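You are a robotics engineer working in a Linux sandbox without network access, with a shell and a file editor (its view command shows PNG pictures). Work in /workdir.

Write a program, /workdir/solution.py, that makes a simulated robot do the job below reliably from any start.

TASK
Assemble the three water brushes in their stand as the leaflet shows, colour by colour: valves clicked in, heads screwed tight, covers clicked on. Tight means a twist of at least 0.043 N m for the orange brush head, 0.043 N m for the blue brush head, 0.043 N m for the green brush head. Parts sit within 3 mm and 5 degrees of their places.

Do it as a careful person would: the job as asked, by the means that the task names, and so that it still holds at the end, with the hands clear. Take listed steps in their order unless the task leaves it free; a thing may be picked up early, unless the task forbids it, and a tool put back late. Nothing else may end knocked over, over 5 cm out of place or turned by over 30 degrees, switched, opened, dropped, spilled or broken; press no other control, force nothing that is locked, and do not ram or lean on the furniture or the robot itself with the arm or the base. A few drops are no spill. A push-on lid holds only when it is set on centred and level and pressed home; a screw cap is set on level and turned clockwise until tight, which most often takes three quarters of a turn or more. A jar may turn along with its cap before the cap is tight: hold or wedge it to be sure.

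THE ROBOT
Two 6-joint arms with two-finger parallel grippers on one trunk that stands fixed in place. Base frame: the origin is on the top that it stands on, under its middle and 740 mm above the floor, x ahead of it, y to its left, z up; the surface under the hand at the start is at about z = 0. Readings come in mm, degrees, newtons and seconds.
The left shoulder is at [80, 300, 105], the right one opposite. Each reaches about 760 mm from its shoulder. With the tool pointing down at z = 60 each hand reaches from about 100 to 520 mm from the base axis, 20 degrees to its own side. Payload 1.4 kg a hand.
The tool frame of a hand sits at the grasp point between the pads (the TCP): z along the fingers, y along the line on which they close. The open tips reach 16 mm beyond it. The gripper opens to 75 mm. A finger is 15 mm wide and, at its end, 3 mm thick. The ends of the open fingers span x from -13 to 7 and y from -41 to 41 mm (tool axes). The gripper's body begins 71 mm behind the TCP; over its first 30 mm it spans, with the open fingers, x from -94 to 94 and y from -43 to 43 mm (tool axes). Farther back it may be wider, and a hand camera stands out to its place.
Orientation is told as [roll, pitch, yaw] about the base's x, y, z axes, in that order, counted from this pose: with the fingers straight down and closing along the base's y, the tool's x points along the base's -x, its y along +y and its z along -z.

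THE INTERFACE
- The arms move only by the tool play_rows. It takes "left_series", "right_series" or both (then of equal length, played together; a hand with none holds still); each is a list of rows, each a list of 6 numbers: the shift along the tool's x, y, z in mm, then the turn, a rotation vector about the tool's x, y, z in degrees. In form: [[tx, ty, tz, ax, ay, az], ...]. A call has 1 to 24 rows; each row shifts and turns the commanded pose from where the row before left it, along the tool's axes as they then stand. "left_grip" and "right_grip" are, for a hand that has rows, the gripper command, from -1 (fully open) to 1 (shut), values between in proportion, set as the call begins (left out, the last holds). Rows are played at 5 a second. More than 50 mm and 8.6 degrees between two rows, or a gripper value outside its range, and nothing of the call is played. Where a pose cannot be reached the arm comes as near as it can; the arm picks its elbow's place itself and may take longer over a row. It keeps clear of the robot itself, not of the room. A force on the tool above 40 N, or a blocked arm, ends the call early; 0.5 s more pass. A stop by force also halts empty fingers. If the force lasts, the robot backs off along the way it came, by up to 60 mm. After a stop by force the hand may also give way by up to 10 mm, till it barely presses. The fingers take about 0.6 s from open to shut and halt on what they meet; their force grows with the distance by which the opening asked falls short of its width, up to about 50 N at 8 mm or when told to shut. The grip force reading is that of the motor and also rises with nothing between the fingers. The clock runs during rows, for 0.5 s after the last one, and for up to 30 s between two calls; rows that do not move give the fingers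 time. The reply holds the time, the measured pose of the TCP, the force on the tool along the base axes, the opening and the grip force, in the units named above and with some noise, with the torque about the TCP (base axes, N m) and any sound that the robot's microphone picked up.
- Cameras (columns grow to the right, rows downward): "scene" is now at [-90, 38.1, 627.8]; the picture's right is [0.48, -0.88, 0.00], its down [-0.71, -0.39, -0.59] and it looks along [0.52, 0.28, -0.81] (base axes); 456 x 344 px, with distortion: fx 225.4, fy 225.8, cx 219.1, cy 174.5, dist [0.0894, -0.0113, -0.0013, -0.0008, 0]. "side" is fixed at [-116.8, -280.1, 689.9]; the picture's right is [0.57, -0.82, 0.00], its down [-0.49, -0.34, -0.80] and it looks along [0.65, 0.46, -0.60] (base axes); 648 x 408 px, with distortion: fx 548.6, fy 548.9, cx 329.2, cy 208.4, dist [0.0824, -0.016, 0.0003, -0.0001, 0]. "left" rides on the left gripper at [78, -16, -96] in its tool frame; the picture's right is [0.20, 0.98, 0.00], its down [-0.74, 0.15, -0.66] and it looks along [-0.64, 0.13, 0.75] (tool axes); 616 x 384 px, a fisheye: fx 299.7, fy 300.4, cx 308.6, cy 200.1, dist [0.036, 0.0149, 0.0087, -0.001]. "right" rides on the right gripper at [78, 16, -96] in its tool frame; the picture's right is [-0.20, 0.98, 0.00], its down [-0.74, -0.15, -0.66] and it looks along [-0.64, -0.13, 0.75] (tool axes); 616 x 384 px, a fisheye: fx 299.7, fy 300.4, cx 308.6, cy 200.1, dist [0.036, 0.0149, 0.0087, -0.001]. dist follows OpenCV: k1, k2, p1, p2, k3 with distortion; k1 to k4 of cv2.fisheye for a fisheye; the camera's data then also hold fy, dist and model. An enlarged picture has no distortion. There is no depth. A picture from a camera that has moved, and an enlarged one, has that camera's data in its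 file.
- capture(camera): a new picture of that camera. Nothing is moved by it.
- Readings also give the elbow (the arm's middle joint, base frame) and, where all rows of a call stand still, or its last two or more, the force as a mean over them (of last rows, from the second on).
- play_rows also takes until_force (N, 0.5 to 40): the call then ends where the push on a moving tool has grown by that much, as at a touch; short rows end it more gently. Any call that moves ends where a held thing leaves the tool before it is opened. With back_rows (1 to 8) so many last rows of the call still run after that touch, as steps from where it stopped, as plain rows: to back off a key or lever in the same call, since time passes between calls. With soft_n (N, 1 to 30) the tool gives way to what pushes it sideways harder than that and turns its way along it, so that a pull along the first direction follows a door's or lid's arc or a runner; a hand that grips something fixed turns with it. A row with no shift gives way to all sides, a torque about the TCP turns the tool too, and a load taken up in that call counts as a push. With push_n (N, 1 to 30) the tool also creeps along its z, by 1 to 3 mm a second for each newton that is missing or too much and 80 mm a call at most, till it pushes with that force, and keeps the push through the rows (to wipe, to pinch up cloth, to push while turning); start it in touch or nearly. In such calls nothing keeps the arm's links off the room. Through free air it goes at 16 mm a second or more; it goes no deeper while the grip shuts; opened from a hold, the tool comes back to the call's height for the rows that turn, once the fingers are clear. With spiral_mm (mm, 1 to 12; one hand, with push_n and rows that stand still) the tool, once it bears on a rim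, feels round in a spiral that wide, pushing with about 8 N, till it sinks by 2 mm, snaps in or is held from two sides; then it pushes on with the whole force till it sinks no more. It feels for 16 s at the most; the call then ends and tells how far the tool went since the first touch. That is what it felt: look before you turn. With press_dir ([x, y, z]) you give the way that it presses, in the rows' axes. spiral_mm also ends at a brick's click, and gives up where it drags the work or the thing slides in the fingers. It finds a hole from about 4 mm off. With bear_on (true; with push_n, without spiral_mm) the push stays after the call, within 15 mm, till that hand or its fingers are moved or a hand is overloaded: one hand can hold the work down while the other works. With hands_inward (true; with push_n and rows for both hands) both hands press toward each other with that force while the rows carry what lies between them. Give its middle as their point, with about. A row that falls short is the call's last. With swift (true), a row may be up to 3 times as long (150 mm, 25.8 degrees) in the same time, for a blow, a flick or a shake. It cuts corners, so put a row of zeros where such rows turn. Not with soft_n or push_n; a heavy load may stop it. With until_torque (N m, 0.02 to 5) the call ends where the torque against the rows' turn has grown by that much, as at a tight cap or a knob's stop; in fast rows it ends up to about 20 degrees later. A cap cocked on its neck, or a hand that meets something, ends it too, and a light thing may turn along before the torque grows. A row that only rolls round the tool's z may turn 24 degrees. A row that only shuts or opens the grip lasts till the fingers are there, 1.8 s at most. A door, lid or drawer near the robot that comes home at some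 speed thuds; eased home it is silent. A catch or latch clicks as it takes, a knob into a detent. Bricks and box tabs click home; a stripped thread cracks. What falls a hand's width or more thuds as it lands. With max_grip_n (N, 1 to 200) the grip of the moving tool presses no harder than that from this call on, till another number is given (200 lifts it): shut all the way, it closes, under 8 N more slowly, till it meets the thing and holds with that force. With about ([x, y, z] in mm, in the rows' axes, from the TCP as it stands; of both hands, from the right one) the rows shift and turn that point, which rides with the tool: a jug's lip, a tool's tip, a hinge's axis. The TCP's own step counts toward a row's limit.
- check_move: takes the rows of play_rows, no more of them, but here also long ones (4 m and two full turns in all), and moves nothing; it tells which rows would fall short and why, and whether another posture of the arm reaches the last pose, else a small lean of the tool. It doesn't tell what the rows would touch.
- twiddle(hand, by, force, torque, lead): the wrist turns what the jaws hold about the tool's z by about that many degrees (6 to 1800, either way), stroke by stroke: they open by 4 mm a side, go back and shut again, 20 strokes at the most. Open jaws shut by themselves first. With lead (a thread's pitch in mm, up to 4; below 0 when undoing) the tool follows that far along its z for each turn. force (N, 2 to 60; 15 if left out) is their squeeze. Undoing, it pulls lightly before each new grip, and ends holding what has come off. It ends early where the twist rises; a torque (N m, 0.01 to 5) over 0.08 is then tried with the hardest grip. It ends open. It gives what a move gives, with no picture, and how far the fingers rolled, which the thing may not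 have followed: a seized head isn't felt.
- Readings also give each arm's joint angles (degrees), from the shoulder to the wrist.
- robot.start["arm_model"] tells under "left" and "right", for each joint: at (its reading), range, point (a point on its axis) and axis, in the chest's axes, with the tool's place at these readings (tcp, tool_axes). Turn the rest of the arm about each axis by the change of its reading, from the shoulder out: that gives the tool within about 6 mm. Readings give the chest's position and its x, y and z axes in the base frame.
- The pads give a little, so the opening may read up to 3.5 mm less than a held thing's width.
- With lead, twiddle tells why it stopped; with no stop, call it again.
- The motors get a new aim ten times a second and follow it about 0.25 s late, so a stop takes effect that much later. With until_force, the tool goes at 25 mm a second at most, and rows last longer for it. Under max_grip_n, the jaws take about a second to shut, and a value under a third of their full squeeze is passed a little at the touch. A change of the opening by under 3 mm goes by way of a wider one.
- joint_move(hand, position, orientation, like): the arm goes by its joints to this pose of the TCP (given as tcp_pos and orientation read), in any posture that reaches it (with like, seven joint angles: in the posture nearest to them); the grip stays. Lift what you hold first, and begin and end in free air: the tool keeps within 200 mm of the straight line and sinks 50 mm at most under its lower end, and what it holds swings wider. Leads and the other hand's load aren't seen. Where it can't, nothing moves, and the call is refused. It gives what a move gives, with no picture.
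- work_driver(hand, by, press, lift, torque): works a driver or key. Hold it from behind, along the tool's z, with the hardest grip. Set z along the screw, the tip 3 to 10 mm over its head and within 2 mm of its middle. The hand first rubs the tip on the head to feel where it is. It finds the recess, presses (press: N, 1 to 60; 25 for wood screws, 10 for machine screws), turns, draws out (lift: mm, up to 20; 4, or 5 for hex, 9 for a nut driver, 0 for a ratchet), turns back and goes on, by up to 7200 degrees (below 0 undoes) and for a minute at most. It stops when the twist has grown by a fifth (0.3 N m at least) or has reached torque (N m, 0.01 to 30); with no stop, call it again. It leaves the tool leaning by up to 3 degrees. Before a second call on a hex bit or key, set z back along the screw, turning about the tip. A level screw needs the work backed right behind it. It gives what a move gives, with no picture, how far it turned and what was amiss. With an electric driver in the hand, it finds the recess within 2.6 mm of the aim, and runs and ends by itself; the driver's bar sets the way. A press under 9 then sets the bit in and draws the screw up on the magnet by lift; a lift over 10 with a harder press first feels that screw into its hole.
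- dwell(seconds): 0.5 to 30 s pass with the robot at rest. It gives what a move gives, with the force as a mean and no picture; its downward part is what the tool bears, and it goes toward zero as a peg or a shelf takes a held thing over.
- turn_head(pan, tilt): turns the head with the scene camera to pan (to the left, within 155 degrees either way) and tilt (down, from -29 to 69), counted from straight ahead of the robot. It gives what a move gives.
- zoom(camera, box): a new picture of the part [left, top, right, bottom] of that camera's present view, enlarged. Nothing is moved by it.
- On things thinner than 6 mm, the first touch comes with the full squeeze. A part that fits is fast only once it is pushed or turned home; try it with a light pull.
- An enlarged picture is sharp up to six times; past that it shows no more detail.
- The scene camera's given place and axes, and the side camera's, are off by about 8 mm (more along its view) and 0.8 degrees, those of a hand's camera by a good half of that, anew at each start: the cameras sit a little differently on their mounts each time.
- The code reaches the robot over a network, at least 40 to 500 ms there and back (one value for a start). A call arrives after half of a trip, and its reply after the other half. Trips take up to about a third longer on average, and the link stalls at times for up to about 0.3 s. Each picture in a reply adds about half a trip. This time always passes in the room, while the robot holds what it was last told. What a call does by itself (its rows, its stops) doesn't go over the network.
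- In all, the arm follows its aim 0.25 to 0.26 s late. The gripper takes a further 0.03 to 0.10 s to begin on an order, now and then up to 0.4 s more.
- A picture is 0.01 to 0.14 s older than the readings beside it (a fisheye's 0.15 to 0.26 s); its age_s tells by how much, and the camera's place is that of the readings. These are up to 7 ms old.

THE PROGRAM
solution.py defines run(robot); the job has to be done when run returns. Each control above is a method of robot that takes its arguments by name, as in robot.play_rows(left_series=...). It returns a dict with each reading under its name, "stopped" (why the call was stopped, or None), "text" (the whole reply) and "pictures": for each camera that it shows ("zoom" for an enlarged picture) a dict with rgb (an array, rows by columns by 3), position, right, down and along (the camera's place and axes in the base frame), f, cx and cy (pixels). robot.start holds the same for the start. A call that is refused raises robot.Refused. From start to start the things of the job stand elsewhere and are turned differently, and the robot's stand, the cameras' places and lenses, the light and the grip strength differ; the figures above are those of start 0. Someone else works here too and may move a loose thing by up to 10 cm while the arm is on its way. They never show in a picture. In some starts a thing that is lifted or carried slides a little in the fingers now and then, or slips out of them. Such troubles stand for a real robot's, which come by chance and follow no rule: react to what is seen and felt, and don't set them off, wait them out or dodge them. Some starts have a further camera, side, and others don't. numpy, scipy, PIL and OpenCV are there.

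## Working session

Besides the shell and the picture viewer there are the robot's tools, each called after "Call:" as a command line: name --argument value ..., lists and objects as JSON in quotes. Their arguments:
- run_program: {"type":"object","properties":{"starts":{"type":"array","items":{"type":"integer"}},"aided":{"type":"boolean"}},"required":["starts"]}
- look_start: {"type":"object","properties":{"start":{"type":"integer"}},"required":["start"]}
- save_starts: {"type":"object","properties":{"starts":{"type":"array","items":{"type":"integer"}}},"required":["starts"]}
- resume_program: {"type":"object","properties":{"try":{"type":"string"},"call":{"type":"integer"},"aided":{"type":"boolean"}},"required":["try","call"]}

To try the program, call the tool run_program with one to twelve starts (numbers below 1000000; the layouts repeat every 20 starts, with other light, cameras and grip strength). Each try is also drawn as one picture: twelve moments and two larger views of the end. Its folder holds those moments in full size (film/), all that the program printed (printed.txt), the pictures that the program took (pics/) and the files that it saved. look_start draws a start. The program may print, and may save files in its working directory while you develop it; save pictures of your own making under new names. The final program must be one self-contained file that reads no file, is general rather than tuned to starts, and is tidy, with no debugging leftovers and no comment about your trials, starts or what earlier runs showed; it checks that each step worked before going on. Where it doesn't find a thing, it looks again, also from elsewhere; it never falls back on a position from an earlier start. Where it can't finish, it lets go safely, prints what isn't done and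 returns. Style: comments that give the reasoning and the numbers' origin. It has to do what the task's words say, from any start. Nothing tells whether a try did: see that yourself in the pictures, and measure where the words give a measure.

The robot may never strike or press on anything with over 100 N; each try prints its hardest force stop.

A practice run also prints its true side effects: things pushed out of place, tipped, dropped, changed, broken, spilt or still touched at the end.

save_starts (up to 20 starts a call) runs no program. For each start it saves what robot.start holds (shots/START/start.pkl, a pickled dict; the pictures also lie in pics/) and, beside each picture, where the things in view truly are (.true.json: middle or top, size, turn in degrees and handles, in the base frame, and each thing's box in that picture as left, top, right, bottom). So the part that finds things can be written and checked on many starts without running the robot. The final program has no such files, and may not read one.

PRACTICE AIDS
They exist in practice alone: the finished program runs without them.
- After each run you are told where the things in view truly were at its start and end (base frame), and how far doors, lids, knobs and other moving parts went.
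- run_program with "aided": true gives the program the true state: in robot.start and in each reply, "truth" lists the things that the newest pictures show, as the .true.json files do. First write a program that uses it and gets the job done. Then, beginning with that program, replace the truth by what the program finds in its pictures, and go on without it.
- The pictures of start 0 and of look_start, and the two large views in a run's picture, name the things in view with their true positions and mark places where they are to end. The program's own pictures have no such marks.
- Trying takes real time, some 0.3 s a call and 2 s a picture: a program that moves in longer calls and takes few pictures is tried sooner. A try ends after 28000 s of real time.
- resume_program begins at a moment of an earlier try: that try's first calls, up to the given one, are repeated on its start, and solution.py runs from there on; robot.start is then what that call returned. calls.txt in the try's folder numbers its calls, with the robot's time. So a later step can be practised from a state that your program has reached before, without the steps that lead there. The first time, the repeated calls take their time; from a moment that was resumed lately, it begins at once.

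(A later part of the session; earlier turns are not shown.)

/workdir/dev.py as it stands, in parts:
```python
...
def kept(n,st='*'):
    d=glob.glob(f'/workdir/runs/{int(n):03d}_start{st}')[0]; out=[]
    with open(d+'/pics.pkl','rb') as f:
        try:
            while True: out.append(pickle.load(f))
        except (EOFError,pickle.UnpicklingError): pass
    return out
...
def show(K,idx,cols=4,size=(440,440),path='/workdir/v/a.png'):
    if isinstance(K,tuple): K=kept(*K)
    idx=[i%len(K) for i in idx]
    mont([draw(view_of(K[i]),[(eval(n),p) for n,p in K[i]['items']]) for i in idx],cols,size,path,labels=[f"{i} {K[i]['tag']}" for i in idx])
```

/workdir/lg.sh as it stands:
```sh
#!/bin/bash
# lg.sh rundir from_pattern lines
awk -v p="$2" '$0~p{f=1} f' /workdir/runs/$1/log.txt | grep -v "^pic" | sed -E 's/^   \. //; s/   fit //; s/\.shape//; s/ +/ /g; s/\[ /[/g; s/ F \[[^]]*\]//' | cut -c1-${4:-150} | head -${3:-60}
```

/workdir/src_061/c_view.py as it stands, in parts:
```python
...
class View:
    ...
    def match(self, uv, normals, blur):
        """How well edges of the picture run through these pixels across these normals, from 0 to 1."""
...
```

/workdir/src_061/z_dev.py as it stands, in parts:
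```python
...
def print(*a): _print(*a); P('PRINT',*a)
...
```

Call:
run_program --starts '[152,1,29,237,258,279,300,321,342,363]'

```text
start 152: the program ran to its end; ended at 1643 s after 656 calls; force stops 0; side effects: none; picture: runs/065_start152/film.png
truly, at the start (base frame, mm): orange brush barrel middle [721.0, 189.0, 22.0], turned 90.0 degrees; blue brush barrel middle [721.0, 129.0, 22.0], turned 90.0 degrees; green brush barrel middle [721.0, 249.0, 22.0], turned 90.0 degrees; orange brush valve middle [335.0, 130.0, 22.0], turned 180.0 degrees; orange brush head middle [270.0, 250.0, 39.0], turned 180.0 degrees; orange bristle cover middle [205.0, 190.0, 33.0], turned 180.0 degrees; blue brush valve middle [335.0, 250.0, 22.0], turned 180.0 degrees; blue brush head middle [270.0, 190.0, 40.0], turned 180.0 degrees; blue bristle cover middle [205.0, 130.0, 33.0], turned 180.0 degrees; green brush valve middle [335.0, 190.0, 22.0], turned 180.0 degrees; green brush head middle [270.0, 130.0, 42.0], turned 180.0 degrees; green bristle cover middle [205.0, 250.0, 33.0], turned 180.0 degrees; water brush stand middle [485.0, 180.0, 29.0], turned 180.0 degrees; brush project board middle [485.0, 160.0, 12.0], turned 180.0 degrees; water brush leaflet middle [536.0, -128.0, 133.0], turned -179.0 degrees
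truly, at the end (base frame, mm): orange brush barrel middle [550.0, 180.0, 69.0], turned 4.0 degrees; blue brush barrel middle [485.0, 180.0, 69.0], turned -135.0 degrees; green brush barrel middle [420.0, 180.0, 69.0], turned -45.0 degrees; orange brush valve middle [550.0, 180.0, 121.0], turned -33.0 degrees; orange brush head middle [550.0, 180.0, 143.0], turned -81.0 degrees; orange bristle cover middle [550.0, 180.0, 161.0], turned -125.0 degrees; blue brush valve middle [485.0, 180.0, 121.0], turned 122.0 degrees; blue brush head middle [485.0, 180.0, 144.0], turned 129.0 degrees; blue bristle cover middle [485.0, 180.0, 161.0], turned -137.0 degrees; green brush valve middle [420.0, 180.0, 121.0], turned -149.0 degrees; green brush head middle [420.0, 180.0, 146.0], turned -143.0 degrees; green bristle cover middle [420.0, 180.0, 161.0], turned 142.0 degrees; water brush leaflet middle [536.0, -128.0, 133.0], turned -179.0 degrees; water brush stand middle [485.0, 180.0, 29.0], turned 180.0 degrees; brush project board middle [485.0, 160.0, 12.0], turned 180.0 degrees
orange barrel: its place is not seen where it was
All three brushes are assembled.

start 1: the program ran to its end; ended at 2384 s after 862 calls; force stops 0; side effects: none; picture: runs/065_start1/film.png
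truly, at the start (base frame, mm): orange brush barrel middle [721.0, 189.0, 22.0], turned 90.0 degrees; blue brush barrel middle [721.0, 129.0, 22.0], turned 90.0 degrees; green brush barrel middle [721.0, 249.0, 22.0], turned 90.0 degrees; orange brush valve middle [335.0, 130.0, 22.0], turned 180.0 degrees; orange brush head middle [270.0, 250.0, 39.0], turned 180.0 degrees; orange bristle cover middle [205.0, 190.0, 33.0], turned 180.0 degrees; blue brush valve middle [335.0, 250.0, 22.0], turned 180.0 degrees; blue brush head middle [270.0, 190.0, 40.0], turned 180.0 degrees; blue bristle cover middle [205.0, 130.0, 33.0], turned 180.0 degrees; green brush valve middle [335.0, 190.0, 22.0], turned 180.0 degrees; green brush head middle [270.0, 130.0, 42.0], turned 180.0 degrees; green bristle cover middle [205.0, 250.0, 33.0], turned 180.0 degrees; water brush stand middle [485.0, 180.0, 29.0], turned 180.0 degrees; brush project board middle [485.0, 160.0, 12.0], turned 180.0 degrees; water brush leaflet middle [531.0, -145.0, 133.0], turned -177.0 degrees
truly, at the end (base frame, mm): orange brush barrel middle [550.0, 180.0, 69.0], turned -19.0 degrees; blue brush barrel middle [485.0, 180.0, 69.0], turned -98.0 degrees; green brush barrel middle [420.0, 181.0, 69.0], turned -82.0 degrees; orange brush valve middle [550.0, 180.0, 121.0], turned -75.0 degrees; orange brush head middle [550.0, 180.0, 143.0], turned -125.0 degrees; orange bristle cover middle [550.0, 180.0, 161.0], turned -126.0 degrees; blue brush valve middle [485.0, 180.0, 121.0], turned 158.0 degrees; blue brush head middle [485.0, 180.0, 144.0], turned 164.0 degrees; blue bristle cover middle [485.0, 180.0, 161.0], turned -166.0 degrees; green brush valve middle [420.0, 181.0, 121.0],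 turned 174.0 degrees; green brush head middle [270.0, 130.0, 42.0], turned 180.0 degrees; green bristle cover middle [205.0, 250.0, 33.0], turned 180.0 degrees; water brush leaflet middle [531.0, -145.0, 133.0], turned -177.0 degrees; water brush stand middle [485.0, 180.0, 29.0], turned 180.0 degrees; brush project board middle [485.0, 160.0, 12.0], turned 180.0 degrees
orange barrel: its place is not seen where it was
green valve: it is not seen in its place
green valve: it is not seen
green valve: it is not seen
green valve: it is not seen
green valve: it is not seen
green valve: it is not seen
Not done: green valve, green head, green cover

start 29: the program ran to its end; ended at 1649 s after 676 calls; force stops 0; side effects: none; picture: runs/065_start29/film.png
truly, at the start (base frame, mm): orange brush barrel middle [721.0, 189.0, 22.0], turned 90.0 degrees; blue brush barrel middle [721.0, 129.0, 22.0], turned 90.0 degrees; green brush barrel middle [721.0, 249.0, 22.0], turned 90.0 degrees; orange brush valve middle [335.0, 130.0, 22.0], turned 180.0 degrees; orange brush head middle [270.0, 250.0, 39.0], turned 180.0 degrees; orange bristle cover middle [205.0, 190.0, 33.0], turned 180.0 degrees; blue brush valve middle [335.0, 250.0, 22.0], turned 180.0 degrees; blue brush head middle [270.0, 190.0, 40.0], turned 180.0 degrees; blue bristle cover middle [205.0, 130.0, 33.0], turned 180.0 degrees; green brush valve middle [335.0, 190.0, 22.0], turned 180.0 degrees; green brush head middle [270.0, 130.0, 42.0], turned 180.0 degrees; green bristle cover middle [205.0, 250.0, 33.0], turned 180.0 degrees; water brush stand middle [485.0, 180.0, 29.0], turned 180.0 degrees; brush project board middle [485.0, 160.0, 12.0], turned 180.0 degrees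; water brush leaflet middle [520.0, -157.0, 133.0], turned -176.0 degrees
truly, at the end (base frame, mm): orange brush barrel middle [551.0, 179.0, 69.0], turned 118.0 degrees; blue brush barrel middle [486.0, 179.0, 69.0], turned 6.0 degrees; green brush barrel middle [421.0, 180.0, 69.0], turned -53.0 degrees; orange brush valve middle [551.0, 179.0, 121.0], turned -71.0 degrees; orange brush head middle [551.0, 179.0, 143.0], turned -110.0 degrees; orange bristle cover middle [551.0, 179.0, 161.0], turned -96.0 degrees; blue brush valve middle [486.0, 179.0, 121.0], turned -79.0 degrees; blue brush head middle [486.0, 179.0, 144.0], turned -73.0 degrees; blue bristle cover middle [486.0, 179.0, 161.0], turned -125.0 degrees; green brush valve middle [421.0, 180.0, 121.0], turned -156.0 degrees; green brush head middle [421.0, 180.0, 146.0], turned -150.0 degrees; green bristle cover middle [421.0, 180.0, 161.0], turned 140.0 degrees; water brush leaflet middle [520.0, -157.0, 133.0], turned -176.0 degrees; water brush stand middle [486.0, 180.0, 29.0], turned 180.0 degrees; brush project board middle [485.0, 160.0, 12.0], turned 180.0 degrees
All three brushes are assembled.

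start 237: the program ran to its end; ended at 1442 s after 612 calls; force stops 0; side effects: none; picture: runs/065_start237/film.png
truly, at the start (base frame, mm): orange brush barrel middle [721.0, 189.0, 22.0], turned 90.0 degrees; blue brush barrel middle [721.0, 129.0, 22.0], turned 90.0 degrees; green brush barrel middle [721.0, 249.0, 22.0], turned 90.0 degrees; orange brush valve middle [335.0, 130.0, 22.0], turned 180.0 degrees; orange brush head middle [270.0, 250.0, 39.0], turned 180.0 degrees; orange bristle cover middle [205.0, 190.0, 33.0], turned 180.0 degrees; blue brush valve middle [335.0, 250.0, 22.0], turned 180.0 degrees; blue brush head middle [270.0, 190.0, 40.0], turned 180.0 degrees; blue bristle cover middle [205.0, 130.0, 33.0], turned 180.0 degrees; green brush valve middle [335.0, 190.0, 22.0], turned 180.0 degrees; green brush head middle [270.0, 130.0, 42.0], turned 180.0 degrees; green bristle cover middle [205.0, 250.0, 33.0], turned 180.0 degrees; water brush stand middle [485.0, 180.0, 29.0], turned 180.0 degrees; brush project board middle [485.0, 160.0, 12.0], turned 180.0 degrees; water brush leaflet middle [530.0, -150.0, 133.0], turned 175.0 degrees
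truly, at the end (base frame, mm): orange brush barrel middle [550.0, 180.0, 69.0], turned 160.0 degrees; blue brush barrel middle [485.0, 180.0, 69.0], turned -74.0 degrees; green brush barrel middle [420.0, 180.0, 69.0], turned 18.0 degrees; orange brush valve middle [550.0, 180.0, 121.0], turned -21.0 degrees; orange brush head middle [550.0, 180.0, 143.0], turned -70.0 degrees; orange bristle cover middle [550.0, 180.0, 161.0], turned -127.0 degrees; blue brush valve middle [485.0, 180.0, 121.0], turned -162.0 degrees; blue brush head middle [485.0, 180.0, 144.0], turned -154.0 degrees; blue bristle cover middle [485.0, 180.0, 161.0], turned -165.0 degrees; green brush valve middle [420.0, 180.0, 121.0], turned -85.0 degrees; green brush head middle [420.0, 180.0, 146.0], turned -68.0 degrees; green bristle cover middle [420.0, 180.0, 161.0], turned 141.0 degrees; water brush leaflet middle [530.0, -150.0, 133.0], turned 175.0 degrees; water brush stand middle [485.0, 180.0, 29.0], turned 180.0 degrees; brush project board middle [485.0, 160.0, 12.0], turned 180.0 degrees
All three brushes are assembled.

start 258: the program ran to its end; ended at 1658 s after 671 calls; force stops 0; side effects: none; picture: runs/065_start258/film.png
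truly, at the start (base frame, mm): orange brush barrel middle [721.0, 189.0, 22.0], turned 90.0 degrees; blue brush barrel middle [721.0, 129.0, 22.0], turned 90.0 degrees; green brush barrel middle [721.0, 249.0, 22.0], turned 90.0 degrees; orange brush valve middle [335.0, 130.0, 22.0], turned 180.0 degrees; orange brush head middle [270.0, 250.0, 39.0], turned 180.0 degrees; orange bristle cover middle [205.0, 190.0, 33.0], turned 180.0 degrees; blue brush valve middle [335.0, 250.0, 22.0], turned 180.0 degrees; blue brush head middle [270.0, 190.0, 40.0], turned 180.0 degrees; blue bristle cover middle [205.0, 130.0, 33.0], turned 180.0 degrees; green brush valve middle [335.0, 190.0, 22.0], turned 180.0 degrees; green brush head middle [270.0, 130.0, 42.0], turned 180.0 degrees; green bristle cover middle [205.0, 250.0, 33.0], turned 180.0 degrees; water brush stand middle [485.0, 180.0, 29.0], turned 180.0 degrees; water brush leaflet middle [408.0, -138.0, 133.0], turned 176.0 degrees; brush project board middle [485.0, 160.0, 12.0], turned 180.0 degrees
truly, at the end (base frame, mm): orange brush barrel middle [550.0, 180.0, 69.0], turned 152.0 degrees; blue brush barrel middle [485.0, 180.0, 69.0], turned -62.0 degrees; green brush barrel middle [420.0, 181.0, 69.0], turned -148.0 degrees; orange brush valve middle [550.0, 180.0, 121.0], turned -29.0 degrees; orange brush head middle [550.0, 180.0, 143.0], turned -77.0 degrees; orange bristle cover middle [550.0, 180.0, 161.0], turned -124.0 degrees; blue brush valve middle [485.0, 180.0, 121.0], turned -161.0 degrees; blue brush head middle [485.0, 180.0, 144.0], turned -158.0 degrees; blue bristle cover middle [485.0, 180.0, 161.0], turned -166.0 degrees; green brush valve middle [420.0, 181.0, 121.0],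 turned 123.0 degrees; green brush head middle [420.0, 181.0, 146.0], turned 140.0 degrees; green bristle cover middle [420.0, 181.0, 161.0], turned 140.0 degrees; water brush leaflet middle [408.0, -138.0, 133.0], turned 176.0 degrees; water brush stand middle [484.0, 180.0, 29.0], turned 180.0 degrees; brush project board middle [485.0, 160.0, 12.0], turned 180.0 degrees
All three brushes are assembled.

start 279: the program ran to its end; ended at 1813 s after 639 calls; force stops 0; side effects: none; picture: runs/065_start279/film.png
truly, at the start (base frame, mm): orange brush barrel middle [721.0, 189.0, 22.0], turned 90.0 degrees; blue brush barrel middle [721.0, 129.0, 22.0], turned 90.0 degrees; green brush barrel middle [721.0, 249.0, 22.0], turned 90.0 degrees; orange brush valve middle [335.0, 130.0, 22.0], turned 180.0 degrees; orange brush head middle [270.0, 250.0, 39.0], turned 180.0 degrees; orange bristle cover middle [205.0, 190.0, 33.0], turned 180.0 degrees; blue brush valve middle [335.0, 250.0, 22.0], turned 180.0 degrees; blue brush head middle [270.0, 190.0, 40.0], turned 180.0 degrees; blue bristle cover middle [205.0, 130.0, 33.0], turned 180.0 degrees; green brush valve middle [335.0, 190.0, 22.0], turned 180.0 degrees; green brush head middle [270.0, 130.0, 42.0], turned 180.0 degrees; green bristle cover middle [205.0, 250.0, 33.0], turned 180.0 degrees; water brush stand middle [485.0, 180.0, 29.0], turned 180.0 degrees; brush project board middle [485.0, 160.0, 12.0], turned 180.0 degrees; water brush leaflet middle [495.0, -136.0, 133.0], turned -178.0 degrees
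truly, at the end (base frame, mm): orange brush barrel middle [550.0, 180.0, 69.0], turned 40.0 degrees; blue brush barrel middle [485.0, 180.0, 69.0], turned -105.0 degrees; green brush barrel middle [420.0, 180.0, 69.0], turned -51.0 degrees; orange brush valve middle [550.0, 180.0, 121.0], turned 179.0 degrees; orange brush head middle [550.0, 180.0, 143.0], turned 171.0 degrees; orange bristle cover middle [550.0, 180.0, 161.0], turned -122.0 degrees; blue brush valve middle [485.0, 180.0, 121.0], turned 154.0 degrees; blue brush head middle [485.0, 180.0, 144.0], turned 159.0 degrees; blue bristle cover middle [485.0, 180.0, 161.0], turned -165.0 degrees; green brush valve middle [420.0, 180.0, 121.0], turned -154.0 degrees; green brush head middle [420.0, 180.0, 146.0], turned -138.0 degrees; green bristle cover middle [420.0, 180.0, 161.0], turned 142.0 degrees; water brush leaflet middle [495.0, -136.0, 133.0], turned -178.0 degrees; water brush stand middle [484.0, 180.0, 29.0], turned 180.0 degrees; brush project board middle [485.0, 160.0, 12.0], turned 180.0 degrees
All three brushes are assembled.

start 300: the program ran to its end; ended at 1663 s after 652 calls; force stops 0; side effects: none; picture: runs/065_start300/film.png
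truly, at the start (base frame, mm): orange brush barrel middle [721.0, 189.0, 22.0], turned 90.0 degrees; blue brush barrel middle [721.0, 129.0, 22.0], turned 90.0 degrees; green brush barrel middle [721.0, 249.0, 22.0], turned 90.0 degrees; orange brush valve middle [335.0, 130.0, 22.0], turned 180.0 degrees; orange brush head middle [270.0, 250.0, 39.0], turned 180.0 degrees; orange bristle cover middle [205.0, 190.0, 33.0], turned 180.0 degrees; blue brush valve middle [335.0, 250.0, 22.0], turned 180.0 degrees; blue brush head middle [270.0, 190.0, 40.0], turned 180.0 degrees; blue bristle cover middle [205.0, 130.0, 33.0], turned 180.0 degrees; green brush valve middle [335.0, 190.0, 22.0], turned 180.0 degrees; green brush head middle [270.0, 130.0, 42.0], turned 180.0 degrees; green bristle cover middle [205.0, 250.0, 33.0], turned 180.0 degrees; water brush stand middle [485.0, 180.0, 29.0], turned 180.0 degrees; brush project board middle [485.0, 160.0, 12.0], turned 180.0 degrees; water brush leaflet middle [538.0, -149.0, 133.0], turned 178.0 degrees
truly, at the end (base frame, mm): orange brush barrel middle [550.0, 180.0, 69.0], turned 168.0 degrees; blue brush barrel middle [485.0, 180.0, 69.0], turned -56.0 degrees; green brush barrel middle [420.0, 180.0, 69.0], turned -141.0 degrees; orange brush valve middle [550.0, 180.0, 121.0], turned -14.0 degrees; orange brush head middle [550.0, 180.0, 143.0], turned -52.0 degrees; orange bristle cover middle [550.0, 180.0, 161.0], turned -126.0 degrees; blue brush valve middle [485.0, 180.0, 121.0], turned -148.0 degrees; blue brush head middle [485.0, 180.0, 144.0], turned -154.0 degrees; blue bristle cover middle [485.0, 180.0, 161.0], turned -166.0 degrees; green brush valve middle [420.0, 180.0, 121.0],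 turned 126.0 degrees; green brush head middle [420.0, 180.0, 146.0], turned 141.0 degrees; green bristle cover middle [420.0, 180.0, 161.0], turned 142.0 degrees; water brush leaflet middle [538.0, -149.0, 133.0], turned 178.0 degrees; water brush stand middle [485.0, 180.0, 29.0], turned 180.0 degrees; brush project board middle [485.0, 160.0, 12.0], turned 180.0 degrees
All three brushes are assembled.

start 321: the program ran to its end; ended at 1656 s after 655 calls; force stops 0; side effects: none; picture: runs/065_start321/film.png
truly, at the start (base frame, mm): orange brush barrel middle [721.0, 189.0, 22.0], turned 90.0 degrees; blue brush barrel middle [721.0, 129.0, 22.0], turned 90.0 degrees; green brush barrel middle [721.0, 249.0, 22.0], turned 90.0 degrees; orange brush valve middle [335.0, 130.0, 22.0], turned 180.0 degrees; orange brush head middle [270.0, 250.0, 39.0], turned 180.0 degrees; orange bristle cover middle [205.0, 190.0, 33.0], turned 180.0 degrees; blue brush valve middle [335.0, 250.0, 22.0], turned 180.0 degrees; blue brush head middle [270.0, 190.0, 40.0], turned 180.0 degrees; blue bristle cover middle [205.0, 130.0, 33.0], turned 180.0 degrees; green brush valve middle [335.0, 190.0, 22.0], turned 180.0 degrees; green brush head middle [270.0, 130.0, 42.0], turned 180.0 degrees; green bristle cover middle [205.0, 250.0, 33.0], turned 180.0 degrees; water brush stand middle [485.0, 180.0, 29.0], turned 180.0 degrees; brush project board middle [485.0, 160.0, 12.0], turned 180.0 degrees; water brush leaflet middle [531.0, -145.0, 133.0], turned -177.0 degrees
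truly, at the end (base frame, mm): orange brush barrel middle [550.0, 180.0, 69.0], turned -44.0 degrees; blue brush barrel middle [485.0, 180.0, 69.0], turned -94.0 degrees; green brush barrel middle [420.0, 180.0, 69.0], turned -56.0 degrees; orange brush valve middle [550.0, 180.0, 121.0], turned -128.0 degrees; orange brush head middle [550.0, 180.0, 143.0], turned -136.0 degrees; orange bristle cover middle [550.0, 180.0, 161.0], turned -127.0 degrees; blue brush valve middle [485.0, 180.0, 121.0], turned 164.0 degrees; blue brush head middle [485.0, 180.0, 144.0], turned 170.0 degrees; blue bristle cover middle [485.0, 180.0, 161.0], turned -165.0 degrees; green brush valve middle [420.0, 180.0, 121.0], turned -155.0 degrees; green brush head middle [420.0, 180.0, 146.0], turned -139.0 degrees; green bristle cover middle [420.0, 180.0, 161.0], turned 141.0 degrees; water brush leaflet middle [531.0, -145.0, 133.0], turned -177.0 degrees; water brush stand middle [485.0, 180.0, 29.0], turned 180.0 degrees; brush project board middle [485.0, 160.0, 12.0], turned 180.0 degrees
All three brushes are assembled.

start 342: the program ran to its end; ended at 1828 s after 649 calls; force stops 0; side effects: none; picture: runs/065_start342/film.png
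truly, at the start (base frame, mm): orange brush barrel middle [721.0, 189.0, 22.0], turned 90.0 degrees; blue brush barrel middle [721.0, 129.0, 22.0], turned 90.0 degrees; green brush barrel middle [721.0, 249.0, 22.0], turned 90.0 degrees; orange brush valve middle [335.0, 130.0, 22.0], turned 180.0 degrees; orange brush head middle [270.0, 250.0, 39.0], turned 180.0 degrees; orange bristle cover middle [205.0, 190.0, 33.0], turned 180.0 degrees; blue brush valve middle [335.0, 250.0, 22.0], turned 180.0 degrees; blue brush head middle [270.0, 190.0, 40.0], turned 180.0 degrees; blue bristle cover middle [205.0, 130.0, 33.0], turned 180.0 degrees; green brush valve middle [335.0, 190.0, 22.0], turned 180.0 degrees; green brush head middle [270.0, 130.0, 42.0], turned 180.0 degrees; green bristle cover middle [205.0, 250.0, 33.0], turned 180.0 degrees; water brush stand middle [485.0, 180.0, 29.0], turned 180.0 degrees; water brush leaflet middle [465.0, -142.0, 133.0], turned -177.0 degrees; brush project board middle [485.0, 160.0, 12.0], turned 180.0 degrees
truly, at the end (base frame, mm): orange brush barrel middle [550.0, 180.0, 69.0], turned 44.0 degrees; blue brush barrel middle [485.0, 180.0, 69.0], turned -58.0 degrees; green brush barrel middle [420.0, 180.0, 69.0], turned -134.0 degrees; orange brush valve middle [550.0, 180.0, 121.0], turned -130.0 degrees; orange brush head middle [550.0, 180.0, 143.0], turned -179.0 degrees; orange bristle cover middle [550.0, 180.0, 161.0], turned -126.0 degrees; blue brush valve middle [485.0, 180.0, 121.0], turned -162.0 degrees; blue brush head middle [485.0, 180.0, 144.0], turned -156.0 degrees; blue bristle cover middle [485.0, 180.0, 161.0], turned -166.0 degrees; green brush valve middle [420.0, 180.0, 121.0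], turned 125.0 degrees; green brush head middle [420.0, 180.0, 146.0], turned 141.0 degrees; green bristle cover middle [420.0, 180.0, 161.0], turned 142.0 degrees; water brush leaflet middle [465.0, -142.0, 133.0], turned -177.0 degrees; water brush stand middle [485.0, 180.0, 29.0], turned 180.0 degrees; brush project board middle [485.0, 160.0, 12.0], turned 180.0 degrees
All three brushes are assembled.

start 363: the program ran to its end; ended at 1705 s after 655 calls; force stops 0; side effects: none; picture: runs/065_start363/film.png
truly, at the start (base frame, mm): orange brush barrel middle [721.0, 189.0, 22.0], turned 90.0 degrees; blue brush barrel middle [721.0, 129.0, 22.0], turned 90.0 degrees; green brush barrel middle [721.0, 249.0, 22.0], turned 90.0 degrees; orange brush valve middle [335.0, 130.0, 22.0], turned 180.0 degrees; orange brush head middle [270.0, 250.0, 39.0], turned 180.0 degrees; orange bristle cover middle [205.0, 190.0, 33.0], turned 180.0 degrees; blue brush valve middle [335.0, 250.0, 22.0], turned 180.0 degrees; blue brush head middle [270.0, 190.0, 40.0], turned 180.0 degrees; blue bristle cover middle [205.0, 130.0, 33.0], turned 180.0 degrees; green brush valve middle [335.0, 190.0, 22.0], turned 180.0 degrees; green brush head middle [270.0, 130.0, 42.0], turned 180.0 degrees; green bristle cover middle [205.0, 250.0, 33.0], turned 180.0 degrees; water brush stand middle [485.0, 180.0, 29.0], turned 180.0 degrees; water brush leaflet middle [380.0, -130.0, 133.0], turned -175.0 degrees; brush project board middle [485.0, 160.0, 12.0], turned 180.0 degrees
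truly, at the end (base frame, mm): orange brush barrel middle [550.0, 180.0, 69.0], turned 44.0 degrees; blue brush barrel middle [485.0, 180.0, 69.0], turned -57.0 degrees; green brush barrel middle [420.0, 180.0, 69.0], turned -131.0 degrees; orange brush valve middle [550.0, 180.0, 121.0], turned -131.0 degrees; orange brush head middle [550.0, 180.0, 143.0], turned -174.0 degrees; orange bristle cover middle [550.0, 180.0, 161.0], turned -124.0 degrees; blue brush valve middle [485.0, 180.0, 121.0], turned -150.0 degrees; blue brush head middle [485.0, 180.0, 144.0], turned -154.0 degrees; blue bristle cover middle [485.0, 180.0, 161.0], turned -165.0 degrees; green brush valve middle [420.0, 180.0, 121.0], turned 126.0 degrees; green brush head middle [420.0, 180.0, 146.0], turned 140.0 degrees; green bristle cover middle [420.0, 180.0, 161.0], turned 142.0 degrees; water brush leaflet middle [380.0, -130.0, 133.0], turned -175.0 degrees; water brush stand middle [485.0, 180.0, 29.0], turned 180.0 degrees; brush project board middle [485.0, 160.0, 12.0], turned 180.0 degrees
All three brushes are assembled.
```

```bash
cd /workdir; ./lg.sh 065_start1 "set_on green valve" 60 170; ./lg.sh 065_start152 "set_on orange barrel" 45 170
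```

```text
>> set_on green valve
265 708.1 [416.6 180.5 167.6] lead [-1. 1. 3.] g 6.3 
>> miss 
held VALVE 0.96 at [420.2 178.7 133.7] axis [0.02 -0. 1. ] moved [0.4 -0.4 -0.4]
 hold [12.4 0.9 31.7] ang -30.8 
base BARREL 0.91 at [421.2 179.9 15.5] axis [-0. 0. 1.] moved [0.4 0.4 0.2]
<< miss [-0.72 -1.4 14.23]
267 712.8 [415.5 182.1 153.3] lead [-0. 0. 1.] g 6.3 
268 717.1 [415.6 182.8 157. ] lead [-0. -0. 0.] g 6.3 
 arrived [0.1 -0.5 -0.5] q [18. 1. 98. 47. 86. -7.]
>> miss 1.5
held VALVE 0.95 at [420.4 181. 123.2] axis [0. 0. 1.] moved [0.1 -0.1 -0.1]
 hold [12.3 0.8 31.9] ang -30.9 
base BARREL 0.91 at [421. 178.9 15.3] axis [-0.01 0. 1. ] moved [-0. -1.2 -0.1]
<< miss [0.12 1.81 3.83]
270 722.1 [414.2 181. 156.4] lead [0. 1. 1.] g 6.3 
271 726.2 [415.4 182.1 157.2] lead [-0. -0. 0.] g 6.3 
 arrived [-0.6 -0.8 -0.7] q [18. 1. 98. 47. 86. -7.]
>> miss 1.5
held VALVE 0.94 at [420. 180.1 123.4] axis [-0. 0. 1.] moved [-0. 0. 0.]
 hold [12.3 0.8 31.8] ang -30.9 
base BARREL 0.90 at [420.9 178.7 15.4] axis [-0.01 0. 1. ] moved [0.6 -0.5 0.1]
<< miss [-0.22 1.02 4.01]
273 730.4 [414.2 181. 150.3] lead [-6. 2. -9.] g 6.3 
 foot 70.0
>> wiggle 1.7 
274 736.2 [414.7 180.1 147.6] lead [-7. 3. -6.] g 6.3 
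 foot 67.2
275 738.1 [414.9 180.6 146.4] lead [-9. 4. -12.] g 6.3 
 foot 66.4
>> push_home green valve
276 740.4 [414.9 181. 141.4] lead [-19. 7. -26.] g 6.3 
277 742.8 [412.8 181.8 136.1] lead [-35. 13. -41.] g 6.3 heard: snap
 foot 58.9
278 745.0 [415.8 180.7 139.4] lead [-1. 0. 0.] g 6.3 
279 746.5 [415.8 180.5 139.6] lead [-1. 0. 0.] g 34.4 
280 748.3 [415.7 180.8 160.8] lead [-0. -1. 3.] g 34.4 
>> above_home green valve
base BARREL 0.94 at [421.8 178.6 15.7] axis [-0.02 0.01 1. ] moved [1.5 -0.5 0.3]
above_home VALVE 0.64 at [420.7 179. 107.3] axis [-0.01 0.01 1. ] moved [0.3 -0.2 -0.4]
PRINT green valve: it is not seen in its place
>> recover green valve 
282 750.3 [415.6 180.6 160.7] lead [-1. 0. -0.] g 34.4 
283 751.8 [415.6 180.7 160.6] lead [-1. -0. 0.] g 24.4 
284 754.4 [415.7 180.8 216.9] lead [-0. -0. -0.] g 24.4 
285 756.0 [415.7 180.8 217.4] lead [-0. -0. -1.] g 74.7 
>> look_again 
286 761.9 [412.2 215.8 233.4] lead [-1. 0. -0.] g 74.7 
287 766.4 [436.8 279.5 261.1] lead [-1. 0. 0.] g 74.7 
find_stand STAND 0.99 at [486.7 179.7 47.3] axis [0. 0.01 1. ] moved [1.4 0.7 -0.4]
289 770.4 [376.7 265.2 203.8] lead [-1. 1. 0.] g 74.7 
recognise COVER 0.82 at [203.5 129.6 5.9] axis [0. 0. 1.] moved [2.1 0.9 -1.4]
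recognise HEADS['green'] 0.90 at [268.9 128.8 5.4] axis [-0. 0. 1.] moved [-0. -1.5 -1.9]
294 777.8 [431.3 282.2 261.6] lead [-0. -1. -0.] g 74.7 
297 782.1 [314.3 239.8 217.8] lead [-1. -0. -0.] g 74.7 
recognise HEADS['blue'] 0.81 at [269.1 189.1 6.6] axis [0.01 0. 1. ] moved [0.5 0.3 -0.7]
recognise HEADS['orange'] 0.78 at [269.9 249.5 7.1] axis [0.01 0. 1. ] moved [-0. -0. -0.2]
302 789.8 [519.6 146. 230.1] lead [2. -2. -0.] g 74.7 
304 796.6 [436.3 174.9 192.1] lead [-1. 0. 2.] g 74.7 
305 802.4 [401.7 225. 200. ] lead [-1. 0. 1.] g 74.7 
>> set_on orange barrel
63 168.2 [553.7 189.9 187.6] lead [1. 0. 3.] g 13.9 
64 172.4 [552.4 191.4 160.6] lead [-0. 0. 4.] g 13.8 
>> miss 
held BARREL 0.94 at [550. 180.3 56.8] axis [0.03 -0. 1. ] moved [-0.7 -0.2 -0.1]
 hold [-77.2 -5.9 69.2] ang 54.5 
base STAND 1.00 at [488.2 180.7 46.6] axis [0. 0. 1.] moved [0.9 0.4 0.4]
<< miss [-3.21 -1.05 10.17]
66 176.7 [553.7 192.2 149.9] lead [-1. -0. -1.] g 13.8 
67 180.6 [551.7 192.9 151.4] lead [0. -0. 0.] g 13.8 
 arrived [1. 0.1 1.9] q [-6. 42. 63. 68. 36. 90.]
>> miss 1.5
held BARREL 0.96 at [551.1 181.2 47.4] axis [0.01 0. 1. ] moved [-0.7 -0.2 0.1]
 hold [-77.1 -5.1 69.3] ang 54.5 
base STAND 1.00 at [487.7 179.3 46.6] axis [-0. -0. 1.] moved [-0.5 -1.2 0. ]
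<< miss [-1.6 1.34 0.74]
69 185.1 [551.9 191.6 151. ] lead [-0. -1. 2.] g 13.8 
70 189.0 [551.7 191.4 151.5] lead [-0. -1. 3.] g 13.8 
 arrived [0.2 0. 1.8] q [-6. 42. 64. 68. 36. 90.]
>> miss 1.5
held BARREL 0.98 at [551.1 180.5 47.9] axis [0.01 0. 1. ] moved [-0.4 -0.2 -0.1]
 hold [-77.1 -4.7 69.4] ang 54.4 
base STAND 1.00 at [487.3 179. 46.8] axis [-0. 0. 1.] moved [-0.4 -0.1 0.1]
<< miss [-1.17 0.94 1.14]
72 191.9 [551.2 191.4 146. ] lead [-1. 1. -3.] g 13.8 
 foot -3.6
73 195.4 [551.1 190.8 118.7] lead [-2. 4. -19.] g 13.8 
 foot -30.5
>> push_home orange barrel
74 197.6 [550.7 191.6 116.7] lead [-4. 6. -31.] g 13.8 
 foot -31.7
75 199.7 [550.7 190.9 122.7] lead [-0. -0. -1.] g 13.8 
76 201.0 [550.7 190.5 120.6] lead [-0. 0. 1.] g 38.7 
77 203.8 [550.5 190.2 143.4] lead [-0. -0. 3.] g 38.7 
>> above_home orange barrel
base STAND 0.63 at [486.9 179.5 46.7] axis [-0. -0. 1.] moved [-0.3 0.9 -0.1]
PRINT orange barrel: its place is not seen where it was
>> recover orange barrel 
79 205.3 [550.6 191.3 142.4] lead [-1. -1. 1.] g 38.7 
80 206.4 [550.5 190.9 142.4] lead [-0. -0. 1.] g 38.7 
81 212.0 [550.7 190.6 192.6] lead [1. 0. -2.] g 38.7 
82 212.9 [550.7 190.6 192.6] lead [1. 0. -2.] g 38.7 
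83 214.4 [551.1 190.8 191.8] lead [0. 0. -1.] g 74.9 
>> look_again 
84 220.0 [493. 208.1 173.5] lead [-0. -1. 1.] g 74.9 
```

```bash
cd /workdir; cat src/c_view.py | sed -n 75,194p; sed -n 1,127p src/h_find.py
```

```text
    def match(self, uv, normals, blur):
        """How well edges of the picture run through these pixels across these normals, from 0 to 1."""
        if not self.fields:
            tones = shade_blind(cv2.GaussianBlur(self.pixels, (0, 0), 0.8))
            gx, gy = cv2.Sobel(tones, -1, 1, 0), cv2.Sobel(tones, -1, 0, 1)
            # Edge directions as doubled angles, so that dark-to-light and light-to-dark agree.
            field = np.dstack([(gx * gx - gy * gy).sum(2), 2 * (gx * gy).sum(2)])
            strength = np.linalg.norm(field, axis=2)
            # Measured against the strongest edge near by, a faint edge counts nearly as a bold one.
            self.fields[0] = field / (cv2.dilate(strength, np.ones((5, 5))) + 0.02)[..., None]
        if blur not in self.fields:
            self.fields[blur] = cv2.GaussianBlur(self.fields[0], (0, 0), blur)
        found = cv2.remap(self.fields[blur], uv.astype(np.float32), None, cv2.INTER_LINEAR)
        found *= np.c_[normals[:, 0] ** 2 - normals[:, 1] ** 2, 2 * normals.prod(1)].astype(np.float32)
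        return np.sqrt(np.maximum(found[..., 0] + found[..., 1], 0))

    def edges(self, uv, normals, reach):
        """For each point the distance along its normal to an edge, and whether that is a clear one."""
        steps = np.arange(-reach - 1, reach + 1.01, 0.5)
        profile = 0
        for aside in (-2, -1, 0, 1, 2):  # five lines side by side average the grain out
            at = (uv + aside * normals[:, ::-1] * [1, -1])[:, None] + steps[:, None] * normals[:, None]
            profile = profile + cv2.remap(self.pixels, at.astype(np.float32), None, cv2.INTER_CUBIC,
                                          borderMode=cv2.BORDER_REPLICATE) / 5
        tones, steps = shade_blind(profile), steps[2:-2]
        contrast = np.linalg.norm(tones[:, 3:-1] - tones[:, 1:-3], axis=2)
        # The edge is chosen by contrast but placed by plain slope, which favours neither side.
        slope = np.linalg.norm(profile[:, 2:] - profile[:, :-2], axis=2)
        peak = (slope[:, 1:-1] >= slope[:, :-2]) & (slope[:, 1:-1] >= slope[:, 2:])
        best = np.argmax(peak * np.sqrt(contrast) * np.exp(-(steps / reach) ** 2), axis=1)
        row = np.arange(len(uv))
        before, top, after = (slope[row, best + k] for k in range(3))
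        distance = steps[best] + 0.25 * (before - after) / np.minimum(before - 2 * top + after, -1e-6)
        return distance, peak[row, best] & (contrast[row, best] > 0.02)


def shade_blind(pixels):
    """Log colours with brightness halved: shadows and highlights then count for less than hue."""
    tones = np.log(np.maximum(pixels, 0) + 20)
    return tones - 0.5 * tones.mean(-1, keepdims=True)


class Fit:
    """A shape's pose, found by pulling its outline on to the edges in a view.

    spread is the covariance of the guess (a step as in nudged). Results: pose, its covariance
    spread, and support, the share of the outline in view that lies on an edge.
    """

    def __init__(self, view, shape, guess, spread, hidden=None):
        self.view, self.shape, self.hidden, self.guess = view, shape, hidden, guess
        self.root = np.linalg.cholesky(spread + 1e-9 * np.eye(6))
        self.pose, self.spread, self.support = guess, spread, 0.0
        state = self.search()
        for window in (4, 3, 2, 2):
            uv, normals, motion, weight = self.trace(state)
            if weight.sum() < 8:
                self.support = 0.0
                return
            slope = np.einsum("nk,nks->ns", normals, motion)
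            miss, clear = view.edges(uv, normals, window)
            step = np.zeros(6)
            for _ in range(5):
                # Neighbouring points err alike, so each counts as good to a pixel only.
                trust = weight * clear / (1 + ((miss - slope @ step) * 4 / window) ** 2)
                normal = slope.T @ (trust[:, None] * slope) + np.eye(6)
                step = np.linalg.solve(normal, slope.T @ (trust * miss) - state)
            state = state + step
            self.support = np.average(clear & (abs(miss - slope @ step) < 1.2), weights=weight)
        self.pose, self.spread = nudged(guess, self.root @ state), self.root @ inverse(normal) @ self.root.T

    def trace(self, state):
        """The visible outline's pixels and normals, how they move with the state, and their weights."""
        pose, view = nudged(self.guess, self.root @ state), self.view
        points, tangents, visible = self.shape.outline(pose, view.eye)
        visible = visible & view.shows(points)
        if self.hidden is not None:
            visible &= ~self.hidden(points, view.eye)
        points, arms = points[visible], points[visible] - pose[:3, 3]
        uv = view.project(points)
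        way = (view.project(points + 0.1 * tangents[visible]) - uv) * 10
        moves = [0.1 * axis for axis in np.eye(3)] + [np.radians(0.1) * np.cross(axis, arms) for axis in np.eye(3)]
        motion = np.stack([view.project(points + move) - uv for move in moves], 2) * 10 @ self.root
        # Points that crowd closer than four pixels share one vote.
        return uv, unit(way)[:, ::-1] * [-1, 1], motion, np.minimum(np.linalg.norm(way, axis=1) / 4, 1)

    def search(self):
        """Tries poses all over the spread on blurred edges, then narrows in round the best ones."""
        random = np.random.default_rng(0)
        states, origin, level = random.normal(size=(3000, 6)) * np.linspace(0, 1.6, 3000)[:, None], np.zeros(6), None
        while True:
            uv, normals, motion, weight = self.trace(origin)
            if weight.sum() < 8:
                return np.zeros(6)
            few = np.searchsorted(np.cumsum(weight), (np.arange(160) + 0.5) / 160 * weight.sum())
            uv, normals, motion = uv[few], normals[few], motion[few]
            slope = np.einsum("nk,nks->ns", normals, motion)
            swing = slope.T @ slope / len(few)  # how far, in pixels squared, a change of state moves the outline
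            level = np.abs(BLURS - max(np.sqrt(np.trace(swing)) / 5, 2.5)).argmin() if level is None else level - 1
            moved = uv + ((states - origin) @ motion.reshape(-1, 6).T).reshape(len(states), -1, 2)
            score = self.view.match(moved, normals, BLURS[level]).mean(1) - 0.003 * (states ** 2).sum(1)
            states, best = states[np.argsort(-score)[:600]], []
            if level == 0:
                return states[0]
            while len(states) and len(best) < 12:  # the twelve best that differ by more than the blur
                best.append(states[0])
                states = states[((states - best[-1]) @ swing * (states - best[-1])).sum(1) > BLURS[level] ** 2]
            scatter = np.linalg.cholesky(inverse(3 * swing / BLURS[level] ** 2 + 4 * np.eye(6)))
            states = np.vstack([best, np.tile(best, (120, 1)) + random.normal(size=(120 * len(best), 6)) @ scatter.T])
            if BLURS[level] < 2.2:
                origin = best[0]


def spread_of(mm, degrees, axes=np.eye(3), lever=np.zeros(3)):
    """Covariance of a pose that may shift along axes and turn about a point lever from its origin."""
    effect = np.kron(np.eye(2), axes)
    effect[:3, 3:] = np.radians(np.cross(lever, axes.T).T)
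    return effect @ np.diag(np.r_[np.ones(3) * mm, np.ones(3) * degrees] ** 2) @ effect.T


# ---------------------------------------------------------------- finding things by colour and shape

def colour_masks(view):
    """For each colour of the kit, the pixels that have it. Ratios of channels don't change with the light."""
    red, green, blue = np.log(cv2.GaussianBlur(view.pixels, (0, 0), 0.7) + 10).transpose(2, 0, 1)

    def beyond_surroundings(ratio):
        coarse = median_filter(cv2.resize(ratio, (24, 24), interpolation=cv2.INTER_AREA), 9, mode="reflect")
        return ratio - cv2.resize(coarse, tuple(view.size))

    # Wood is orange too, so orange has to be redder than its surroundings, or, where bright
    # light has clipped the red, far less blue.
    redder = (beyond_surroundings(red - green) > 0.2) & (red - green > 0.3) & (red - blue > 0.7)
    purer = (beyond_surroundings(red - blue) > 0.3) & (red - green > 0.15) & (red - blue > 1.05)
    return {"orange": redder | purer, "blue": blue - np.maximum(red, green) > 0.2,
            "green": green - np.maximum(red, blue) > 0.13}


def blobs(view, level):
    """Each patch of a kit colour that could lie at this height: (colour, its pixels, its place)."""
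    found = []
    for colour, mask in colour_masks(view).items():
        mask = cv2.morphologyEx(mask.astype(np.uint8), cv2.MORPH_OPEN, np.ones((2, 2)))
        # Print and the white band split a barrel's colour by up to 5 mm, seen from as near as 170 mm.
        bridge = cv2.getStructuringElement(cv2.MORPH_ELLIPSE, (int(view.focal[0] / 68) * 2 + 1,) * 2)
        count, labels = cv2.connectedComponents(cv2.morphologyEx(mask, cv2.MORPH_CLOSE, bridge))
        for label in range(1, count):
            hull = cv2.convexHull(cv2.findNonZero(np.uint8(labels == label)))
            pixels = cv2.findNonZero(cv2.fillConvexPoly(np.zeros_like(mask, np.uint8), hull, 1))[:, 0]
            at = view.on_level(pixels.mean(0), level)
            distance, rays = np.linalg.norm(at - view.eye), view.ray(hull[:, 0])
            area = np.linalg.norm(np.cross(rays, np.roll(rays, 1, 0)).sum(0)) / 2 * distance ** 2
            # From a valve's end to twice a cover's side, in square mm. The right half of the table
            # is left out: the leaflet there shows drawings of the same things.
            if distance < 650 and at[1] > -10 and 15 < area < 1800:
                found.append((colour, pixels, at))
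    return found


def find_stand(view, level):
    """A Fit of the stand, or None. Two of its labels, long patches in line, give the guess."""
    labels, guesses = [], []
    for colour, pixels, at in blobs(view, level):
        labels.append((colour, at, view.on_level(pixels, level)))
    for (colour, a, outline_a), (other, b, outline_b) in itertools.permutations(labels, 2):
        way, holes = unit(b - a), np.linalg.norm(b - a) / Stand.PITCH
        axes = np.c_[way, np.cross(UP, way), UP]
        sizes = np.array([np.ptp(outline @ axes, axis=0) for outline in (outline_a, outline_b)])
        if colour != other and sizes[:, 0].max() > 18 and sizes[:, 1].max() < 15:
            for middle in {1: (-0.5, 0.5), 2: (0,)}.get(round(holes), ()):
                guesses.append(frame((a + b) / 2 + axes @ [middle * Stand.PITCH, -Stand.LABEL, 0], axes))
    fits = [Fit(view, STAND, guess, spread_of([6, 6, 12], 3)) for guess in guesses[:40]]
    return max((fit for fit in fits if fit.support > 0.7), key=lambda fit: fit.support, default=None)


def read_labels(sightings):
    """Which hole belongs to which colour, by the labels as all (view, stand pose) pairs show them."""
    votes = np.zeros((3, 3))
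    for view, pose in sightings:
        masks, labels = colour_masks(view), place(pose, Stand.HOLES + [0, Stand.LABEL, 0])
        for k in np.flatnonzero(view.shows(labels)):
            column, row = view.project(labels[k]).round().astype(int)
            votes[k] += [masks[colour][row, column] for colour in COLOURS]
    if sorted(votes.argmax(1)) != [0, 1, 2] or votes.max(1).min() == 0:
        raise Trouble("the stand's labels can't be read")
    return {COLOURS[colour]: hole for colour, hole in zip(votes.argmax(1), Stand.HOLES)}


def overlap(view, pixels, pose, paint):
    """How well a coloured stretch of a part at this pose covers just these pixels, from 0 to 1."""
    around = np.linspace(0, 2 * np.pi, 12, endpoint=False)
    rims = [[paint[2] * np.cos(t), paint[2] * np.sin(t), h] for h in paint[:2] for t in around]
    corner = pixels.min(0)
    hull = cv2.convexHull((view.project(place(pose, rims)) - corner).round().astype(np.int32))
    covered = cv2.fillConvexPoly(np.zeros(np.ptp(pixels, axis=0)[::-1] + 1, np.uint8), hull, 1)
    shared = covered[pixels[:, 1] - corner[1], pixels[:, 0] - corner[0]].sum()
    return shared / max(len(pixels) + cv2.contourArea(hull) - shared, len(pixels))


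def recognise(view, room, thing, pixels):
    """The best (score, Fit) for these coloured pixels being this thing, standing or lying."""
    low, high, radius = thing.kind.paint
    lying = [(turn([0, 0, yaw])[:, 0], thing.kind.paint) for yaw in range(0, 360, 15)]
    # A standing valve's lower half is in its strip.
    standing = [] if thing.kind is BARREL else [(UP, (12 if thing.kind is VALVE else low, high, radius))]
    guesses = []
    for axis, paint in standing + lying:
        middle = (paint[0] + paint[1]) / 2
        centre = view.on_level(pixels.mean(0), room.floor + (middle if axis is UP else radius + 3))
        pose = along(centre - middle * axis, axis)
        guesses.append((overlap(view, pixels, pose, paint), axis is UP, pose, paint))
    ranked = sorted(guesses[len(standing):], key=lambda guess: -guess[0])
    opposite = max((g for g in ranked if g[2][:3, 2] @ ranked[0][2][:3, 2] < -0.9), key=lambda guess: guess[0])
    best = 0.0, None
    for share, upright, pose, paint in guesses[:len(standing)] + [ranked[0], opposite]:
        if share > 0.42:
            # What lies may lie in a cradle, on the board or beside it: that shifts it along the sight line.
            sight = np.r_[unit(pose[:3, 3] - view.eye) * (2 if upright else 6), 0, 0, 0]
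            spread = spread_of([3, 3, 1], 0.5 if upright else [2, 2, 7], lever=pose[:3, 2] * (paint[0] + paint[1]) / 2)
            fit = Fit(view, thing.shape, pose, spread + np.outer(sight, sight), veil(room, thing, pose))
            if place(fit.pose, paint[1] * UP)[2] - radius > room.floor - 14:  # the table is 9 mm below the board
                # From aslant, standing and lying can look alike; then standing is the likelier.
                score = fit.support * np.sqrt(overlap(view, pixels, fit.pose, paint)) * (1.08 if upright else 1)
                best = max(best, (score, fit), key=lambda option: option[0])
    return best


def has_colour(view, thing, pose):
    """Whether the thing's own colour shows on it at this pose more than the other two."""
    points = place(pose, np.linspace(*thing.kind.paint[:2], 24)[:, None] * UP)
    columns, rows = view.project(points[view.shows(points)]).round().astype(int).T
    counts = {colour: mask[rows, columns].sum() for colour, mask in colour_masks(view).items()}
    return counts[thing.colour] >= max(counts.values())


def stands(pose):
    return pose[2, 2] > 0.9


def veil(room, thing, pose, also=()):
    """A test of which points of a thing at about this pose can't be seen."""
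    hidden = room.hiding([thing], also)
    if thing.kind is VALVE and stands(pose):
        return lambda points, eye: hidden(points, eye) | (points[:, 2] < pose[2, 3] + 12)
    return hidden
```

```bash
cd /workdir; python - <<'E'
from dev import *
K=kept(65,1); a=[i for i,k in enumerate(K) if k['tag'].startswith('above_home') and any(n=='VALVE.shape' for n,p in k['items'])]
K2=kept(65,152); b=[i for i,k in enumerate(K2) if k['tag'].startswith('above_home')][:3]
print(a,b)
show([K[i] for i in a[:3]]+[K2[i] for i in b],range(6),3,(520,520))
E
python - <<'E'
import glob,re,collections,numpy as np
D=collections.defaultdict(list)
for f in sorted(glob.glob('/workdir/runs/06[15]*/log.txt')):
    for l in open(f):
        m=re.match(r"   fit (loose|held|base|above_home) (\S+) ([\d.]+)",l)
        if m: D[m[1],re.sub(r"\[.*|\.shape","",m[2])].append(float(m[3]))
for k,v in sorted(D.items()): print(k,len(v),np.sort(v)[:8],np.percentile(v,[10,50]).round(2))
E
```

```text
[76, 83, 91] [30, 42, 43]
('above_home', 'BARREL') 48 [0.87 0.89 0.9  0.9  0.92 0.92 0.92 0.92] [0.92 0.96]
('above_home', 'COVER') 42 [0.69 0.72 0.73 0.75 0.76 0.76 0.78 0.79] [0.76 0.88]
('above_home', 'HEADS') 400 [0.81 0.82 0.85 0.86 0.86 0.86 0.86 0.87] [0.89 0.94]
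('above_home', 'VALVE') 45 [0.64 0.69 0.73 0.73 0.73 0.74 0.78 0.78] [0.73 0.85]
('base', 'BARREL') 732 [0.83 0.84 0.84 0.85 0.86 0.87 0.87 0.87] [0.91 0.95]
('base', 'HEADS') 98 [0.8  0.81 0.82 0.82 0.82 0.85 0.85 0.86] [0.87 0.94]
('base', 'STAND') 173 [0.63 0.64 0.64 0.67 0.72 0.72 0.74 0.74] [0.81 0.94]
('held', 'BARREL') 173 [0.38 0.4  0.78 0.84 0.85 0.85 0.87 0.88] [0.91 0.96]
('held', 'COVER') 371 [0.26 0.36 0.37 0.37 0.41 0.41 0.42 0.42] [0.52 0.8 ]
('held', 'HEADS') 173 [0.79 0.81 0.82 0.83 0.84 0.85 0.85 0.85] [0.87 0.93]
('held', 'VALVE') 176 [0.82 0.83 0.84 0.84 0.84 0.85 0.86 0.87] [0.92 0.96]
('loose', 'BARREL') 167 [0.52 0.83 0.83 0.85 0.85 0.86 0.86 0.86] [0.88 0.92]
('loose', 'COVER') 179 [0.64 0.64 0.66 0.67 0.71 0.73 0.73 0.74] [0.77 0.88]
('loose', 'HEADS') 149 [0.8  0.82 0.83 0.84 0.85 0.85 0.85 0.86] [0.88 0.92]
('loose', 'VALVE') 161 [0.74 0.74 0.78 0.78 0.79 0.79 0.8  0.8 ] [0.82 0.9 ]
```

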